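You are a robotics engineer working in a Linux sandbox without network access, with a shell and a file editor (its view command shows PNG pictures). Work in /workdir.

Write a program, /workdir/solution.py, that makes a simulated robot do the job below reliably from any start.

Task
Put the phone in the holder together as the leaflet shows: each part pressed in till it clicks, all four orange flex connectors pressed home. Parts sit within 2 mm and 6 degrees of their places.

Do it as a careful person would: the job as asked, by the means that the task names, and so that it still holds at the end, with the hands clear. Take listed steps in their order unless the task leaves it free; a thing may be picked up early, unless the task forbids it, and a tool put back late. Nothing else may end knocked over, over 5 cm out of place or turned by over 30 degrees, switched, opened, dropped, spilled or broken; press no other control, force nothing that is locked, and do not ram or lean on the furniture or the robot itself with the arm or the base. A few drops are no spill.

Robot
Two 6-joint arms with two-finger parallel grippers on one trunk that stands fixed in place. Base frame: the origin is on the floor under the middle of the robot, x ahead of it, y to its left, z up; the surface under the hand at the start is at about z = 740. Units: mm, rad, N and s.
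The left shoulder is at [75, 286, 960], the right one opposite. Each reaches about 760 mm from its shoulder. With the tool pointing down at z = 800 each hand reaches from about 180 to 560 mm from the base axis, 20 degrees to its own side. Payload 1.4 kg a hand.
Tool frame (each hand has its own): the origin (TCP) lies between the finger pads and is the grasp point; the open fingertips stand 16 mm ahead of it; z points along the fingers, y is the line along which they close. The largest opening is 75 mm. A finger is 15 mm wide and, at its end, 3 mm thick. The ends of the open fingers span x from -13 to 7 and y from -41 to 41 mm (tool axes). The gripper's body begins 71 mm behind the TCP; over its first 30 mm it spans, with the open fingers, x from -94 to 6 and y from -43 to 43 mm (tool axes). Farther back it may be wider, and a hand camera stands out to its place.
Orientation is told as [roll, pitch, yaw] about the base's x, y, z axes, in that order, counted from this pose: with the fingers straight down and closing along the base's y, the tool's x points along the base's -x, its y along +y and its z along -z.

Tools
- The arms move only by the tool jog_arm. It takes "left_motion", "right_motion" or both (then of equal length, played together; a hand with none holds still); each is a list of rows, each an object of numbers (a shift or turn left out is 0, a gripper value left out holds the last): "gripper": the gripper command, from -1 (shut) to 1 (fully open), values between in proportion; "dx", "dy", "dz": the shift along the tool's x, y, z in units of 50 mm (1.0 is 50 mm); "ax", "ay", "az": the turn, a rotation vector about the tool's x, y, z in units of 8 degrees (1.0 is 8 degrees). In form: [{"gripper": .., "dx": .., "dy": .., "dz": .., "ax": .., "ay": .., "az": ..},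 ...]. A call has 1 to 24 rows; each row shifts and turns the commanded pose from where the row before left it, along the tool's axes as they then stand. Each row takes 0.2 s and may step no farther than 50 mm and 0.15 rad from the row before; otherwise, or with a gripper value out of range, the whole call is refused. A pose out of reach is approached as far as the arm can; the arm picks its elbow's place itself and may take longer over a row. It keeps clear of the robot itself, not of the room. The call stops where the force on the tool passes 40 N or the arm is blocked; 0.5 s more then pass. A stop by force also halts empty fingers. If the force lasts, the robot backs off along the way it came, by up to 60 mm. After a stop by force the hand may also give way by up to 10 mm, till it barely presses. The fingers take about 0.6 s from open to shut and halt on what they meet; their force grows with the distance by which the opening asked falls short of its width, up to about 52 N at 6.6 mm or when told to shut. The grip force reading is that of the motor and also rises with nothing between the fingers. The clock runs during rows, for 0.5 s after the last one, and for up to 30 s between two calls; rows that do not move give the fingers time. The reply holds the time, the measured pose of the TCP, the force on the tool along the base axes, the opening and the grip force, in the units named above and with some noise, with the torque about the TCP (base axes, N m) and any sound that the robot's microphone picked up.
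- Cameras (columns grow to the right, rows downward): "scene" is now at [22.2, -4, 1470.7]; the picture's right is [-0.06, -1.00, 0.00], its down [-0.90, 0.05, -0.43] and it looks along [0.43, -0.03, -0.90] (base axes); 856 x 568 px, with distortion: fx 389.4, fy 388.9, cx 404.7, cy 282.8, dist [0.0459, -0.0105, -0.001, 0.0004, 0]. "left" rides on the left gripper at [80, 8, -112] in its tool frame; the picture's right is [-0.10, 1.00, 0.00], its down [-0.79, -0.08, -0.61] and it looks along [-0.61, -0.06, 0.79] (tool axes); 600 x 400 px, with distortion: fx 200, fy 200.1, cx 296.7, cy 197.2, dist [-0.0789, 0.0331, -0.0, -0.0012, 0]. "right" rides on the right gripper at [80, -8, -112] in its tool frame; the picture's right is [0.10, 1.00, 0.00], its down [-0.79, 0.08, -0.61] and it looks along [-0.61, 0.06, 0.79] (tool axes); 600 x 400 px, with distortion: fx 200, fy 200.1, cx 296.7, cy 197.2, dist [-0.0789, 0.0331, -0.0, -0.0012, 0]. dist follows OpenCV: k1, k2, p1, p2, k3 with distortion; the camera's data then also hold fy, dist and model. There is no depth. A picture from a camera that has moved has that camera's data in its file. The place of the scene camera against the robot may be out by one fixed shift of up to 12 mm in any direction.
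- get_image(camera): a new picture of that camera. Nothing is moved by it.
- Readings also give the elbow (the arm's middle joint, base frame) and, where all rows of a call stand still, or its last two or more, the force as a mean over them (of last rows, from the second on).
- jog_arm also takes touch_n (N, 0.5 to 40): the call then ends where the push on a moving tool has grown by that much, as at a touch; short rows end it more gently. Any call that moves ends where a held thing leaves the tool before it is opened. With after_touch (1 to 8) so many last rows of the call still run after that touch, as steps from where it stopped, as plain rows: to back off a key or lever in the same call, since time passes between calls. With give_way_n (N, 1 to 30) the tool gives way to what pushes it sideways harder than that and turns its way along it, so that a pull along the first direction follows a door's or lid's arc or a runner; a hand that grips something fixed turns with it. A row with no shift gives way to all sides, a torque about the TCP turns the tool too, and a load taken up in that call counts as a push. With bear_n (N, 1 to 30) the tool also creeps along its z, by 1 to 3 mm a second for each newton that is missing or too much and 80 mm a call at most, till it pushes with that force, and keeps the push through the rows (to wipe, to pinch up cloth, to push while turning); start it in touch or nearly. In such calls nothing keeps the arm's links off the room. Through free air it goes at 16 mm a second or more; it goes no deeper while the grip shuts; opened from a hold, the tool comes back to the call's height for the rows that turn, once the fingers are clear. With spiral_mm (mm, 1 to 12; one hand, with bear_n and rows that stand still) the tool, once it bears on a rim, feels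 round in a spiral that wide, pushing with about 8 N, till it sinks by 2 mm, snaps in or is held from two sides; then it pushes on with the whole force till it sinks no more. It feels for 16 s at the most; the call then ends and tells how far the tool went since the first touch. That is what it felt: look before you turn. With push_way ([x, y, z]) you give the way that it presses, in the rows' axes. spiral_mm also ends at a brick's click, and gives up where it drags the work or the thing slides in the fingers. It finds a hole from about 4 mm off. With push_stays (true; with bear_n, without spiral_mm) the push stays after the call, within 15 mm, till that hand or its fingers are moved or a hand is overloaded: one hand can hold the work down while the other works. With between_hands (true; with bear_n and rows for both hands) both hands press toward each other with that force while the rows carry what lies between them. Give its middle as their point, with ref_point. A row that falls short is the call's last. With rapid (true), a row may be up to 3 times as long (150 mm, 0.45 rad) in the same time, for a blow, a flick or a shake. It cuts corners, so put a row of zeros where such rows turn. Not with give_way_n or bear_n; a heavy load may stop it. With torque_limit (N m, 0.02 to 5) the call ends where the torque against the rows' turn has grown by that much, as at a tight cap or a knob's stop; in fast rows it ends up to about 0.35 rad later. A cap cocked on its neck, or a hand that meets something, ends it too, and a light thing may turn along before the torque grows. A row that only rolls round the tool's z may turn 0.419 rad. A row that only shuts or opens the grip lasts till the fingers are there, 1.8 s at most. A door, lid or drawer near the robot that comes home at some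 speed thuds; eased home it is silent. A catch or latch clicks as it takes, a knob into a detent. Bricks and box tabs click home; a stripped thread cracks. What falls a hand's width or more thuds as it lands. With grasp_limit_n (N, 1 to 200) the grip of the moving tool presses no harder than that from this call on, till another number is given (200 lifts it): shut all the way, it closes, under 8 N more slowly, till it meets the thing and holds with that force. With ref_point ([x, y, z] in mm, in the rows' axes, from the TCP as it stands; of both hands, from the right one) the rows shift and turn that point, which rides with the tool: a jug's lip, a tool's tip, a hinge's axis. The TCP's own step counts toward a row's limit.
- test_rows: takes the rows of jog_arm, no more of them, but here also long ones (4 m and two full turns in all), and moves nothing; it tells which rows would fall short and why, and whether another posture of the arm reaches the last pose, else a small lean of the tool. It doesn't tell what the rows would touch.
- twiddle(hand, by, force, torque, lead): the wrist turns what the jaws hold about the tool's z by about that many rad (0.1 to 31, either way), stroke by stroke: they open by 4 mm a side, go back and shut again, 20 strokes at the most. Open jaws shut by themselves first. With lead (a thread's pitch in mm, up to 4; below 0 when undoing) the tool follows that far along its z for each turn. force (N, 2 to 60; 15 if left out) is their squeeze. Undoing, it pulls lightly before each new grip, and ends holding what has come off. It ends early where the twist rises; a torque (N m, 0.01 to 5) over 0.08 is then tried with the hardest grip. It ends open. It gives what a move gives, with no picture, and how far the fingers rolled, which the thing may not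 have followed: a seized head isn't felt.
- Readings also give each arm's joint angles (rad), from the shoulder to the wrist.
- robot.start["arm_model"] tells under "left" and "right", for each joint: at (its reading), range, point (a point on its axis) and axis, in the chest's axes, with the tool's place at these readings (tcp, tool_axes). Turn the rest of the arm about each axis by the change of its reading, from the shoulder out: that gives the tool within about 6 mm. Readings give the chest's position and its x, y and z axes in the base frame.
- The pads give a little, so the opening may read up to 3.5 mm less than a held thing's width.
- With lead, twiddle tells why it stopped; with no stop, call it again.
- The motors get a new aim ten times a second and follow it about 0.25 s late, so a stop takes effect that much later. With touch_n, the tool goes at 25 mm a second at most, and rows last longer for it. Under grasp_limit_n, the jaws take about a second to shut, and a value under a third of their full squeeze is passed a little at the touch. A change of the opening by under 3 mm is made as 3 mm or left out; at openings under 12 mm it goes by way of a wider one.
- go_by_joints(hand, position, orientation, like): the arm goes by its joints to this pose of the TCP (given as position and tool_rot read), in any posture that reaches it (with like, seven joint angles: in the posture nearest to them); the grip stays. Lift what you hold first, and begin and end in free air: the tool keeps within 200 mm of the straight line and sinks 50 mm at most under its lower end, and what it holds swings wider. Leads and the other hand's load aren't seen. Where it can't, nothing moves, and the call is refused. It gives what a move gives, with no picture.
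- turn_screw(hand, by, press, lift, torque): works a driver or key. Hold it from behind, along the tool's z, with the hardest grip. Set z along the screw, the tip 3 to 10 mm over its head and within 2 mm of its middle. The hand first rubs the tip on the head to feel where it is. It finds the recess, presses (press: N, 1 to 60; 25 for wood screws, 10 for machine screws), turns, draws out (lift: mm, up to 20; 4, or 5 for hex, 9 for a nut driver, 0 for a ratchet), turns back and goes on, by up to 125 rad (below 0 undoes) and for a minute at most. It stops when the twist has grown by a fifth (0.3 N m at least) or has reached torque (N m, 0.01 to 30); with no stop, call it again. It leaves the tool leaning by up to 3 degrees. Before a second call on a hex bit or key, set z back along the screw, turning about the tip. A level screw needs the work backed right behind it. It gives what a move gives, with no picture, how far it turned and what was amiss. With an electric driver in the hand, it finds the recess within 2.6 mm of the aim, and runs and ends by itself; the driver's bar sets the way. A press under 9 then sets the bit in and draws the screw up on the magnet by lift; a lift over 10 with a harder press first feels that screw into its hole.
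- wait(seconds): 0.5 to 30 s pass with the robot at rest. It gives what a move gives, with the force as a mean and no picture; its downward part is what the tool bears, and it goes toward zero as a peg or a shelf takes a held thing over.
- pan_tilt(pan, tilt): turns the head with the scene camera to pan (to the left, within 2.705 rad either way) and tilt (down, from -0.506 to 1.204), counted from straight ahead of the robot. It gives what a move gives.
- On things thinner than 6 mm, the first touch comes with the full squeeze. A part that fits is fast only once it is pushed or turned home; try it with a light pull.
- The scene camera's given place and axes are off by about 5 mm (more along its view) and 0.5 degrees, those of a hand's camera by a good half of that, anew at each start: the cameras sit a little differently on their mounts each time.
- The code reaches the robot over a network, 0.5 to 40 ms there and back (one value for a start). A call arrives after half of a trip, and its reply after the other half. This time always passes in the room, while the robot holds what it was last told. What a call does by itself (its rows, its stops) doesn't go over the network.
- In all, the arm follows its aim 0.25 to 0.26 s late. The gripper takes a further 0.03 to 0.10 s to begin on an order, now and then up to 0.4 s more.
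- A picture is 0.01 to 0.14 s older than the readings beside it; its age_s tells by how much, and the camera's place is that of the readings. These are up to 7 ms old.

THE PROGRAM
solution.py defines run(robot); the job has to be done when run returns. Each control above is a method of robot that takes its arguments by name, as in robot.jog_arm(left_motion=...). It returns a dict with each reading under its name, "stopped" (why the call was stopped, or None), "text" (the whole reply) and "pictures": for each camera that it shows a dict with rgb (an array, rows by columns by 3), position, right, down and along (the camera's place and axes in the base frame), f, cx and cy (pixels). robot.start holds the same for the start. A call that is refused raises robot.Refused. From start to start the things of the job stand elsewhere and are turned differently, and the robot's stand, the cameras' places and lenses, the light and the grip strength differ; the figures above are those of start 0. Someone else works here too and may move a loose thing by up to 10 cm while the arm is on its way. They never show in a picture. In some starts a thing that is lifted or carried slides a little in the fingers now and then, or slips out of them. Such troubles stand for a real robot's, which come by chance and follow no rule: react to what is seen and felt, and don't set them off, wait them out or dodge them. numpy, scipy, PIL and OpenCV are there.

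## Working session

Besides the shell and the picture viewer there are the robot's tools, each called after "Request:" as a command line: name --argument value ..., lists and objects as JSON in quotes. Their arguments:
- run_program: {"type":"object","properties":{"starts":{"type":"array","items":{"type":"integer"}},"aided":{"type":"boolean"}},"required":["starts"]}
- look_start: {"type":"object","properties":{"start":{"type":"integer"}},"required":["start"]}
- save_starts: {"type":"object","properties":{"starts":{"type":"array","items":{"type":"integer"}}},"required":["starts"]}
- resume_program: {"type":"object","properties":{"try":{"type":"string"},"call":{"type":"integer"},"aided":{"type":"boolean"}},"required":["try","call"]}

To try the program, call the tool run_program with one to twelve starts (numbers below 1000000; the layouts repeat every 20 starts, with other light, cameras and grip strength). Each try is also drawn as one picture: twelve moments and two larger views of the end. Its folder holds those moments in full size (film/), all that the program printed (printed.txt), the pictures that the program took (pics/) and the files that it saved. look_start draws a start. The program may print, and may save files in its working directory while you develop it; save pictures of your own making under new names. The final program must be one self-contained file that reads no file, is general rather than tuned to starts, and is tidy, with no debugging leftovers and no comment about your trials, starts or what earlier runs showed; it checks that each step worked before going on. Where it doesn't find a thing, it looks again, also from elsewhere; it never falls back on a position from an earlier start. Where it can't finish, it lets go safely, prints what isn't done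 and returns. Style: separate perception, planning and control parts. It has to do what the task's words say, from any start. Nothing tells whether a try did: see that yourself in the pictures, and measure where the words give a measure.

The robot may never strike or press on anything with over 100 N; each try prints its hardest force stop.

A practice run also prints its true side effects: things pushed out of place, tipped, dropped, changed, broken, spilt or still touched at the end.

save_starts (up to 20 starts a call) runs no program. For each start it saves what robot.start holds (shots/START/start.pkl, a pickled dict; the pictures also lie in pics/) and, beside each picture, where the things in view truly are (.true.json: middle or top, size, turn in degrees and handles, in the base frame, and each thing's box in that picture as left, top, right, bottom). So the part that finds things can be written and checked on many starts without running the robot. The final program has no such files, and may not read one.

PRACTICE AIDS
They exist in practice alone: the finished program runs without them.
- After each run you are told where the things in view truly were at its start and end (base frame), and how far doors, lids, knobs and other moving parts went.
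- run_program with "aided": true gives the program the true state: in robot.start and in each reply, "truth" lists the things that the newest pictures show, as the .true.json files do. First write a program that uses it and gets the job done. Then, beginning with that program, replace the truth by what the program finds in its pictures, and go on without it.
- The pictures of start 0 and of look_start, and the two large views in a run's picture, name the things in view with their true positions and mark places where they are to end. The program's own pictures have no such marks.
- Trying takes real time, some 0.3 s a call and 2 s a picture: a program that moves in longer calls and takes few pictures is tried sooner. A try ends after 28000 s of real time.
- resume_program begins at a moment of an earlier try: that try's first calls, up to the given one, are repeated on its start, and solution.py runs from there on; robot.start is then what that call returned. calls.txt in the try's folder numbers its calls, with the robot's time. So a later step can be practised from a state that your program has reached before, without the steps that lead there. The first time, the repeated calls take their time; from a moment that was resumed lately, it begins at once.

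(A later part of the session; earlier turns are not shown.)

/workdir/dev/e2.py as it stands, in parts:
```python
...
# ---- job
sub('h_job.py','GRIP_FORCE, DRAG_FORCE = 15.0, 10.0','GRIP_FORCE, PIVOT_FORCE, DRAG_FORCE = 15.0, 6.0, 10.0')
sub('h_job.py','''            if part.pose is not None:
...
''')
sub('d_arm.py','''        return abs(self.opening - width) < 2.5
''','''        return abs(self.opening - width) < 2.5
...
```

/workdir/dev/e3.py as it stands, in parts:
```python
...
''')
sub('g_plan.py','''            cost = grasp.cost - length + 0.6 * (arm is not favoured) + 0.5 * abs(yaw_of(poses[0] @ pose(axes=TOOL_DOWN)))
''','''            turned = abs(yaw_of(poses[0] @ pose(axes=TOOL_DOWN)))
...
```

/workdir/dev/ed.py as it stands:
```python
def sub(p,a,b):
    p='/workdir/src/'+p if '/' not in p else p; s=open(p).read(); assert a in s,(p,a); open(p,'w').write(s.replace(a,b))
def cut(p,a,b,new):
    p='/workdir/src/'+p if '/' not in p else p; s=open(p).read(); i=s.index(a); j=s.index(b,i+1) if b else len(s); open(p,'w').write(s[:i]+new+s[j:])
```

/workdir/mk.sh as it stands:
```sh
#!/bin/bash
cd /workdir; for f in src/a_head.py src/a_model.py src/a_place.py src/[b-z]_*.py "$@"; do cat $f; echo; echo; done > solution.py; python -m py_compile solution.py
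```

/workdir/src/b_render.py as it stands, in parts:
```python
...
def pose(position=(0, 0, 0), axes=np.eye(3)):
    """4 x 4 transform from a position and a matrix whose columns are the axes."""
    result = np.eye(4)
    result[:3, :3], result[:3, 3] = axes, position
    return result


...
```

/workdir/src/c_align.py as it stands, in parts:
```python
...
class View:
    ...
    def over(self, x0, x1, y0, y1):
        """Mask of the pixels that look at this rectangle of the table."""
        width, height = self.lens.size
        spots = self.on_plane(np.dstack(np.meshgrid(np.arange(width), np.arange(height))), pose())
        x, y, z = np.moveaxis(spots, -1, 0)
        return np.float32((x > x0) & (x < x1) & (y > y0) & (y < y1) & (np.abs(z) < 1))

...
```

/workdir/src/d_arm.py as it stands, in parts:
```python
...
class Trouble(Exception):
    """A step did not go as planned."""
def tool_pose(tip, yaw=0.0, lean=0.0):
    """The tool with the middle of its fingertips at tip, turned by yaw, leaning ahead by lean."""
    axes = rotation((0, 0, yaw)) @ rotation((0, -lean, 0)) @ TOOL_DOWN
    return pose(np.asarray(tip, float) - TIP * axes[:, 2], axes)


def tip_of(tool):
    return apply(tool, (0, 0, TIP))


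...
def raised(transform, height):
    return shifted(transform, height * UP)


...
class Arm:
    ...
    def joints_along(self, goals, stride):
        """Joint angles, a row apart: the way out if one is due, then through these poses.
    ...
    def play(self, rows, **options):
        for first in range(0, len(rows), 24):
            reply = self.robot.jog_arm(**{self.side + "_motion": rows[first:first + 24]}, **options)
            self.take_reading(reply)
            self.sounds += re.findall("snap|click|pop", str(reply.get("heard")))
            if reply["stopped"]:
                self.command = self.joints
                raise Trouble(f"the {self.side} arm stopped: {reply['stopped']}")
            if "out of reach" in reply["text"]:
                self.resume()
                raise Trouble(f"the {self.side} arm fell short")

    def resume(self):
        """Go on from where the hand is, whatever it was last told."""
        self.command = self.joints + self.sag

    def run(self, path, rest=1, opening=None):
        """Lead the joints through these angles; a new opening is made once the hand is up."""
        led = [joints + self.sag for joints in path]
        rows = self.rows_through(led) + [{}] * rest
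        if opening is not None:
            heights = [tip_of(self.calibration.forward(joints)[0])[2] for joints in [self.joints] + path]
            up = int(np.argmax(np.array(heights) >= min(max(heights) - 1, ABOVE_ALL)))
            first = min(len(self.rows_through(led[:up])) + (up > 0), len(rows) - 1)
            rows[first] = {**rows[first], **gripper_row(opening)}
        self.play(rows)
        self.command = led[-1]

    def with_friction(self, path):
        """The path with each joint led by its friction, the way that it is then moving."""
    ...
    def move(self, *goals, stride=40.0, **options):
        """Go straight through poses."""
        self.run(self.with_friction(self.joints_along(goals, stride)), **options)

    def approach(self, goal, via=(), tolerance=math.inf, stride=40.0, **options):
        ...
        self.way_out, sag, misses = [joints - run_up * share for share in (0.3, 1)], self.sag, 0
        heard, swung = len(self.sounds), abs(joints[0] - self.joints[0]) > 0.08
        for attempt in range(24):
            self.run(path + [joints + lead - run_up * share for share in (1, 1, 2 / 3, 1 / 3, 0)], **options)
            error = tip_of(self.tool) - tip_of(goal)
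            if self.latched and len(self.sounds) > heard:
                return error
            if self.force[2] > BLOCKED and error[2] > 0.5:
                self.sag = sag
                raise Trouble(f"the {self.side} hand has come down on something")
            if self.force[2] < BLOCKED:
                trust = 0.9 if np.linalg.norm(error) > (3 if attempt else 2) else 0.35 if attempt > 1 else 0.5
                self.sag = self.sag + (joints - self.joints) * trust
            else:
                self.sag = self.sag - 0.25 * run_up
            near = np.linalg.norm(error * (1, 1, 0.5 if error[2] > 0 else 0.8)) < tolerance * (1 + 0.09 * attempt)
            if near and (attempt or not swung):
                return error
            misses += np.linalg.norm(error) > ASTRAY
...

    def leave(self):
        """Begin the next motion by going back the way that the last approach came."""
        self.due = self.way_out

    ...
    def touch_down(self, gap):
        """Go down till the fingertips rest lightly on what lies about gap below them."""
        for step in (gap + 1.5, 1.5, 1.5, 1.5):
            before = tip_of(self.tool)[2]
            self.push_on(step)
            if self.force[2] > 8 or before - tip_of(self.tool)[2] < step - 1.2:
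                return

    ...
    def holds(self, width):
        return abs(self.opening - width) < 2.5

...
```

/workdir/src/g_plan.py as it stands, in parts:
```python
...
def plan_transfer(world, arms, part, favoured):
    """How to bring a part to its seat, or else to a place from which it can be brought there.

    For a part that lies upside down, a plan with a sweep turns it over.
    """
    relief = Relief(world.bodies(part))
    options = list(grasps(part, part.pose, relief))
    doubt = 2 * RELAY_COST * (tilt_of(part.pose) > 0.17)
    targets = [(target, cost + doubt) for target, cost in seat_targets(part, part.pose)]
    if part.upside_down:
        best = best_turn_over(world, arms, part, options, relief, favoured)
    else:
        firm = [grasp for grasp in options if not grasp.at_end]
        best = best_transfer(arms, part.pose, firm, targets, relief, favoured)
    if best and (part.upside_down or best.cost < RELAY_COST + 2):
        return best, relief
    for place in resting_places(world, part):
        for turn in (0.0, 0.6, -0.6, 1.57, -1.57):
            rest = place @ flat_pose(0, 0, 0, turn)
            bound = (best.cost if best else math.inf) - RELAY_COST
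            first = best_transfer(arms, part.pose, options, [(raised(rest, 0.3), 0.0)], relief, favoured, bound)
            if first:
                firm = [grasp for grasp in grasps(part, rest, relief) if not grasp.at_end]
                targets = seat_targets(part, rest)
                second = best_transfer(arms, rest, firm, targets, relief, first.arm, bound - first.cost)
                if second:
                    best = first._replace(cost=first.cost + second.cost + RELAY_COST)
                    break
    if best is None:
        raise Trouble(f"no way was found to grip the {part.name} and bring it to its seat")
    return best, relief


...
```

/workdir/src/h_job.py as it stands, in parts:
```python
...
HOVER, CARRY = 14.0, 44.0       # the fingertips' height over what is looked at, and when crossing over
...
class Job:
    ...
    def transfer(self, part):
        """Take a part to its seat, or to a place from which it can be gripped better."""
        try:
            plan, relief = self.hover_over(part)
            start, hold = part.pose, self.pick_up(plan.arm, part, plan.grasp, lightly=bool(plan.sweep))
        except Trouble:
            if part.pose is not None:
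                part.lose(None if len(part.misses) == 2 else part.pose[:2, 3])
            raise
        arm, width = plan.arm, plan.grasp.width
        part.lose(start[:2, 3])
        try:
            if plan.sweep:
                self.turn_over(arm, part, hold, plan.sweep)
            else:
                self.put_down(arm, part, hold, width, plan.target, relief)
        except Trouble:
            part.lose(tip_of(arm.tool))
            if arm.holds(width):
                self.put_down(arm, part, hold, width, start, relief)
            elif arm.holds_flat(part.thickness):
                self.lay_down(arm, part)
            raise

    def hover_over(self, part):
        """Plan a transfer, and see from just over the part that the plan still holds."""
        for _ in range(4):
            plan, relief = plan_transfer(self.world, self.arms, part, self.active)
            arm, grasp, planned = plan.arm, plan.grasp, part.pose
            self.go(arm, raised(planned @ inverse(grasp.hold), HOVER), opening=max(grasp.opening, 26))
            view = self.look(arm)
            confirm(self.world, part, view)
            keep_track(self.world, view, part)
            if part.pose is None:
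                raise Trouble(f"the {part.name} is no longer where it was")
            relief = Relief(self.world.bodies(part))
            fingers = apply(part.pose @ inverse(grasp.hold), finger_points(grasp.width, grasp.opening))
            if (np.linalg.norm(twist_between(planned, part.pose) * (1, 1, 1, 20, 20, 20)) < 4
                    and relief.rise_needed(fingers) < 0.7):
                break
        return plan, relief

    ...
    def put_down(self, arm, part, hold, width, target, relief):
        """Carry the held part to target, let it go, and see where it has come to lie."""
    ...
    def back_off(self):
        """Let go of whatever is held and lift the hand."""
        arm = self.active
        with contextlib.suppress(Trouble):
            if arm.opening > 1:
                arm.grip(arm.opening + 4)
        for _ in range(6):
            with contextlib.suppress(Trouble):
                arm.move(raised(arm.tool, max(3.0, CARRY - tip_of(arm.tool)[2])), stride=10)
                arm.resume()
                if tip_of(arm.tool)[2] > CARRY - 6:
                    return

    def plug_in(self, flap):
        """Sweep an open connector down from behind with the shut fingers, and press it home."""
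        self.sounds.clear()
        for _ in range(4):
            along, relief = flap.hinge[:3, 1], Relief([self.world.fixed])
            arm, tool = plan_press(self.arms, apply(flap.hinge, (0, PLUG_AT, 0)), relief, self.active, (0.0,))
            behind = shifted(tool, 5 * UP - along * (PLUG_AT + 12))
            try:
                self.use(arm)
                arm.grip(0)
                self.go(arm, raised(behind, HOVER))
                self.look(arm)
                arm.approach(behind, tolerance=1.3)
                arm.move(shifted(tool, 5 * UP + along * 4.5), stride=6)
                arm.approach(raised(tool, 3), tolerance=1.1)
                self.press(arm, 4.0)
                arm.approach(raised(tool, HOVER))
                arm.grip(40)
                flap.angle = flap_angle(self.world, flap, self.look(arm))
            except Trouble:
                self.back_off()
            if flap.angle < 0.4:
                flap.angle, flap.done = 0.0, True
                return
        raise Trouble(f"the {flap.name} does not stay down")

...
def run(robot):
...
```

```bash
cd /workdir && cat dev/ed.py; awk '$1<1900' runs/048_start567/notes.txt | grep -v "  sw\|held\|surprise" | cut -c1-140 | head -90; awk '$1>2400' runs/048_start567/notes.txt | grep -v ">>\|fell short\|held" | cut -c1-140 | tail -25
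```

```text
def sub(p,a,b):
    p='/workdir/src/'+p if '/' not in p else p; s=open(p).read(); assert a in s,(p,a); open(p,'w').write(s.replace(a,b))
def cut(p,a,b,new):
    p='/workdir/src/'+p if '/' not in p else p; s=open(p).read(); i=s.index(a); j=s.index(b,i+1) if b else len(s); open(p,'w').write(s[:i]+new+s[j:])
26 c18 p4 touch right None [-2.1 -4.1 12.9] [-0.9 1 0.3 0.5 -0.5 0] 1.0
49 c33 p9 touch left None [-0.8 3.7 17.4] [5.1 1.8 -5.8 0.5 -0.9 0.2] 0.7
61 c40 p12 search light sensor ['light', 'selfi', 'earpi', 'logic', 'tin s', 'coppe', 'wide-', 'main ', 'camer'] [-114.9 275 9.9] False T?
97 c43 p13 hover light se [-114.8 275 9.9] [0.1 -0.1 0 1.8] 0.91 T[-0.2 0 0.6] y0 t0/0
102 c46 p13 grip l [-0.2 0 -0] 5.5 6.0 lean 0.0 yaw 4.6 n 3
122 c58 p16 put light se [0 -1.6 0] [1.9 -1.4 2.8] 0.80 T[1 -1.8 1.6] y0 t6/0 2
143 c70 p17 drag light sensor 12
148 c73 p18 hover selfie c [-56.9 159.8 9.9] [0.2 0.1 0 0] 0.68 T[-0.1 0.2 0.5] y-1 t0/0
153 c76 p18 grip l [-0.9 0 -0.2] 5.5 6.0 lean 0.0 yaw -5.7 n 3
171 c87 p21 NOT THERE selfie camera [2.7 -0.8 0] T[0 0.2 1.5] y1 t90/0
269 c121 p34 search selfie camera ['selfi', 'port ', 'brass', 'vibra', 'earph', 'louds', 'pouch', 'speak'] [15.7 -193.5 14.9] True T[-15.7 2
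308 c126 p36 MARKS selfie camera 0.01 ['0.01', '0.00'] T[-13.9 268.9 3.5] y-3 t90/0
312 c128 p37 GONE selfie camera T[-13.9 268.9 3.5] y-3 t90/0
312 c128 p37 TROUBLE the selfie camera is no longer where it was
494 c176 p52 PINCH selfie camera [-19 169 5] 31.4 False T 0 76 20 y1.0 t90 
503 c181 p53 PINCH selfie camera [4 -7 16.9] 78.0 False T?
515 c186 p54 PINCH selfie camera [-49 92 13.6] -26.7 False T 0 76 20 y1.0 t90 
515 c186 p54 NOT FOUND selfie camera
686 c231 p69 PINCH selfie camera [-18 169 5] 17.9 False T 0 76 20 y1.0 t90 
699 c237 p70 PINCH selfie camera [-49 -92 13.6] -58.4 False T 0 76 20 y1.0 t90 
715 c243 p71 PINCH selfie camera [0 -33 16.9] 89.1 False T 0 76 20 y1.0 t90 
715 c243 p71 NOT FOUND selfie camera
900 c289 p86 PINCH selfie camera [32 190 3] 9.6 False T 0 76 20 y1.0 t90 
912 c295 p87 PINCH selfie camera [27 266 9.9] -85.7 False T?
924 c301 p88 LAY DOWN selfie camera 0.9
929 c303 p88 PINCH selfie camera [3 -8 16.9] 78.2 True T?
929 c303 p88 NOT FOUND selfie camera
1133 c355 p106 PINCH selfie camera [39 190 3] 7.6 False T 0 76 20 y1.0 t90 
1133 c355 p106 TROUBLE no hand can press at [  68. -136.    3.]
1148 c363 p107 PINCH selfie camera [8 -206 3] -74.7 False T 0 76 20 y1.0 t90 
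1148 c363 p107 NOT FOUND selfie camera
1148 c363 p107 FAILED selfie camera the selfie camera is not to be found
1148 c363 p107 TROUBLE the selfie camera is not to be found
1164 c369 p108 hover earpiece [-118.7 193.5 3] [0 0.3 0 -0.7] 0.43 T[-0.3 -0.5 0.5] y0 t0/0
1169 c372 p108 grip l [-0.7 0 0.3] 12.1 13.0 lean -0.8 yaw -97.5 n 3
1184 c379 p109 TROUBLE the left hand has come down on something
1202 c389 p112 search earpiece ['earpi'] [-85.5 251.9 3] True T[-1.5 0.1 1.5] y-2 t90/0
1229 c394 p114 MARKS earpiece -0.12 ['-0.25', '0.01'] T[-2.2 -0.6 1.5] y-8 t90/0
1236 c397 p115 hover earpiece [-86.1 250.2 3] [-1.3 -2.4 0 -7.3] 0.36 T[-0.9 1.8 1.5] y-1 t90/0
1241 c400 p115 grip l [-0.5 0 -0.1] 12.6 13.0 lean -0.6 yaw -72.9 n 3
1241 c400 p115 SWING earpiece left [-114 148.2 7.8] [-118.4 179.4 7] 97.5 [0.1 -0.6 -0.8]
1282 c420 p119 search earpiece ['earpi'] [-119.9 179.1 3] False T[-0.1 -0.1 0.5] y0 t180/0
1291 c425 p121 MARKS earpiece 0.01 ['0.03', '-0.00'] T[-0.1 -0.1 0.5] y-0 t180/0
1299 c428 p122 hover earpiece [-120.1 179.8 3] [-0.2 0.8 0 -0.3] 0.70 T[0.1 -0.8 0.5] y0 t180/0
1305 c432 p122 grip l [0.1 0 -0.6] 12.7 13.0 lean -0.6 yaw -84.9 n 4
1305 c432 p122 SWING earpiece left [-114 148.2 7.8] [-118.4 179.4 7] 97.5 [0.1 -0.6 -0.8]
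1345 c451 p126 search earpiece ['earpi'] [-117.4 171.7 3] False T[0.4 0.3 0.5] y-0 t0/0
1353 c456 p128 MARKS earpiece 0.63 ['0.66', '0.61'] T[0.4 0.3 0.5] y0 t0/0
1357 c458 p129 hover earpiece [-117.6 171.7 3] [-0.1 0 0 -0.2] 0.82 T[0.6 0.3 0.5] y0 t0/0
1361 c461 p129 grip l [-1 0 -0.7] 5.6 6.0 lean 0.0 yaw 8.1 n 3
1376 c470 p131 put earpiece [-0.4 -0.5 0] [-0.4 0.2 -0.1] 0.88 T[-0.1 0.2 1.6] y-1 t0/0 1
1391 c478 p131 press earpiece True [2.9 -1.7 8.2] [20.7 75.9 23.8] [0.8 2.1 -4.4] l 0.00 n 2
1399 c482 p132 hover logic bo [45.9 169.5 9.9] [0 0 0 0.1] 0.80 T[0.1 0.5 -0.1] y-0 t0/0
1404 c485 p132 grip l [-0.4 0 0.4] 57.4 58.0 lean 0.0 yaw -84.1 n 3
1420 c494 p134 put logic bo [0.3 -0.4 0] [-0.4 0 0.3] 0.76 T[0 -0.4 0.9] y0 t0/0 1
1430 c500 p134 press logic bo True [-1 0.2 11.5] [-0.3 49.7 24.8] [1 1.5 -7.1] l 0.01 n 4
1440 c505 p135 hover tin shie [-111.6 243.6 3] [0 -0.1 0 -0.5] 0.95 T[-0.4 0.4 0] y1 t0/0
1445 c508 p135 grip l [-0.2 0 0.1] 15.3 16.0 lean 0.0 yaw 14.7 n 3
1458 c516 p137 put tin shie [1.6 2 0] [2.2 2.5 0.1] 0.93 T[2.7 2.5 0.9] y-0 t0/0 1
1478 c536 p137 drag tin shield 20
1486 c539 p138 hover copper s [-14.9 167.2 3] [0 -0.3 0 -0.3] 0.96 T[-0.1 0.8 0] y1 t0/0
1493 c543 p138 grip l [0.3 0 0.5] 19.2 20.0 lean -0.8 yaw -77.4 n 4
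1503 c545 p138 TROUBLE the left hand has come down on something
1752 c600 p156 LAY DOWN copper shield 2.0
1760 c603 p156 PINCH copper shield [-91 24 0] -32.7 True T -94 24 9 y146.0 t90 
1760 c603 p156 NOT FOUND copper shield
1774 c611 p159 search copper shield ['coppe'] [-89.6 1.1 0] False T?
1781 c615 p161 MARKS copper shield -0.03 ['-0.00', '-0.05'] T?
1786 c617 p162 hover copper s [-89.4 0.9 0] [0 -0.2 0 0.2] 0.97 T?
1800 c623 p162 grip l [0.3 0 0.3] 17.7 18.0 lean -0.6 yaw -45.8 n 6
1800 c623 p162 SWING copper shield left [-114.2 266 12] [-117.5 303.8 6.5] 94.5 [0 -0.6 -0.8]
1841 c642 p166 search copper shield ['coppe'] [-113.8 271.7 7.5] True T[-1.4 -0.2 1.7] y-86 t40/32
1852 c647 p168 MARKS copper shield 0.33 ['0.47', '0.18'] T[-1.6 -0.2 1.7] y-85 t40/32
1862 c651 p169 hover copper s [-114.3 271.6 7.9] [-0.7 -0.1 0.4 5.2] 0.72 T[-0.9 -0.1 1.3] y88 t40/32
1868 c655 p169 TROUBLE the fingers missed the copper shield
1889 c666 p172 search copper shield ['coppe'] [-114.3 271.4 8.9] False T[0.2 0.2 0.3] y-0 t37/37
2415 c1243 p180 hover main cam [-61.6 241.8 3] [-0.1 0.5 0 0.5] 0.89 T[-0.4 0.2 -0.1] y-1 t0/0
2424 c1248 p180 grip l [-0.1 0 0.1] 11.1 12.0 lean 0.2 yaw 53.5 n 5
2463 c1268 p183 put main cam [-1.6 2.7 0] [-1.5 1.7 -4.3] 0.87 T[-2.3 1.8 1.8] y-4 t0/0 2
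2501 c1294 p186 NOT THERE main camera [0 0 -4.3] T[-9.3 1.8 0.8] y1 t5/0
2501 c1294 p186 drag main camera 26
2513 c1301 p189 search main camera ['main '] [-29.8 63.1 19.5] False T[-0.2 -0.1 -0.7] y0 t5/0
2521 c1305 p191 MARKS main camera 0.91 ['0.89', '0.94'] T[-0.1 -0.2 -0.7] y1 t5/0
2525 c1307 p192 hover main cam [-30.3 63 19.5] [-0.3 -0.2 0 -0.2] 0.84 T[0.3 0 -0.7] y0 t5/0
2534 c1311 p192 TROUBLE the left hand does not get to [-29.  63.  22.]
2548 c1321 p195 search main camera ['main '] [-30.1 62.4 19.5] False T[0.1 -0.4 -0.6] y0 t5/0
2556 c1325 p197 MARKS main camera 0.91 ['0.88', '0.94'] T[0.1 -0.5 -0.6] y0 t5/0
2560 c1327 p198 hover main cam [-30.1 63 19.5] [0 0.5 0 0.2] 0.75 T[1.1 0 -0.7] y0 t5/0
2570 c1332 p198 grip l [1.2 0 0.5] 11.2 12.0 lean -0.2 yaw -0.3 n 5
2578 c1339 p200 put main cam [0.3 0.1 0] [0.5 0.8 0.1] 0.87 T[0.7 0.8 1.8] y-0 t0/0 1
```

```bash
cd /workdir && cp -r src /tmp/src_v28 && cd dev && python - <<'EOF'
from ed import *
sub('d_arm.py','''            if "out of reach" in reply["text"]:
                self.resume()
                raise Trouble(f"the {self.side} arm fell short")

    def resume(self):
        """Go on from where the hand is, whatever it was last told."""
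        self.command = self.joints + self.sag
''','''            if "out of reach" in reply["text"]:
                self.command = self.joints + self.sag
                raise Trouble(f"the {self.side} arm fell short")
''')
sub('d_arm.py','''        led = [joints + self.sag for joints in path]
''','''        lowest, highest = self.kinematics.limits
        led = [np.clip(joints, lowest + 0.04, highest - 0.04) + self.sag for joints in path]
''')
sub('d_arm.py','''        self.sag = sag
        self.resume()
        raise Trouble''','''        self.sag = sag
        raise Trouble''')
sub('d_arm.py','''    def leave(self):
''','''    def rise_to(self, height):
        """Go straight up from wherever the hand has got to, and learn the sag anew."""
        for _ in range(6):
            with contextlib.suppress(Trouble):
                path = self.joints_along([raised(self.tool, max(6.0, height - tip_of(self.tool)[2]))], 10)
                self.run(self.with_friction(path), rest=2)
                self.sag = self.sag + path[-1] - self.joints
                if tip_of(self.tool)[2] > height - 6:
                    return

    def leave(self):
''')
sub('d_arm.py','for step in (gap + 1.5, 1.5, 1.5, 1.5):','for step in (max(gap, 0.0) + 1.5, 1.5, 1.5, 1.5):')
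cut('h_job.py','''        for _ in range(6):
            with contextlib.suppress(Trouble):
                arm.move(raised(arm.tool, max(3.0''','''
    def plug_in''','''        arm.rise_to(CARRY)
''')
sub('h_job.py','''            if arm.holds(width):
                self.put_down(arm, part, hold, width, start, relief)
''','''            if arm.holds(width):
                arm.rise_to(CARRY)
                self.put_down(arm, part, hold, width, start, relief)
''')
sub('g_plan.py','''    if best is None:
        raise Trouble(f"no way was found to grip the {part.name} and bring it to its seat")
    return best, relief
''','''    return best, relief
''')
sub('g_plan.py','''    For a part that lies upside down, a plan with a sweep turns it over.
''','''    For a part that lies upside down, a plan with a sweep turns it over.  The plan is None if there is no way.
''')
sub('h_job.py','''            arm, grasp, planned = plan.arm, plan.grasp, part.pose
''','''            if plan is None:
                part.misses.append(tool_pose(part.pose[:3, 3]))
                raise Trouble(f"no way was found to grip the {part.name} and bring it to its seat")
            arm, grasp, planned = plan.arm, plan.grasp, part.pose
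''')
EOF
grep -n "plan_transfer\|resume" ../src/*.py x*.py | cut -c1-140; sed -n '/def back_off/,/def plug_in/p' ../src/h_job.py
```

```text
../src/g_plan.py:246:def plan_transfer(world, arms, part, favoured):
../src/h_job.py:181:            plan, relief = plan_transfer(self.world, self.arms, part, self.active)
    def back_off(self):
        """Let go of whatever is held and lift the hand."""
        arm = self.active
        with contextlib.suppress(Trouble):
            if arm.opening > 1:
                arm.grip(arm.opening + 4)
        arm.rise_to(CARRY)

    def plug_in(self, flap):
```

```bash
cd /workdir && ./mk.sh dev/x2.py && awk 'length>120' src/*.py | head; cp -r src /tmp/src_v29
```

```text
(no output)
```

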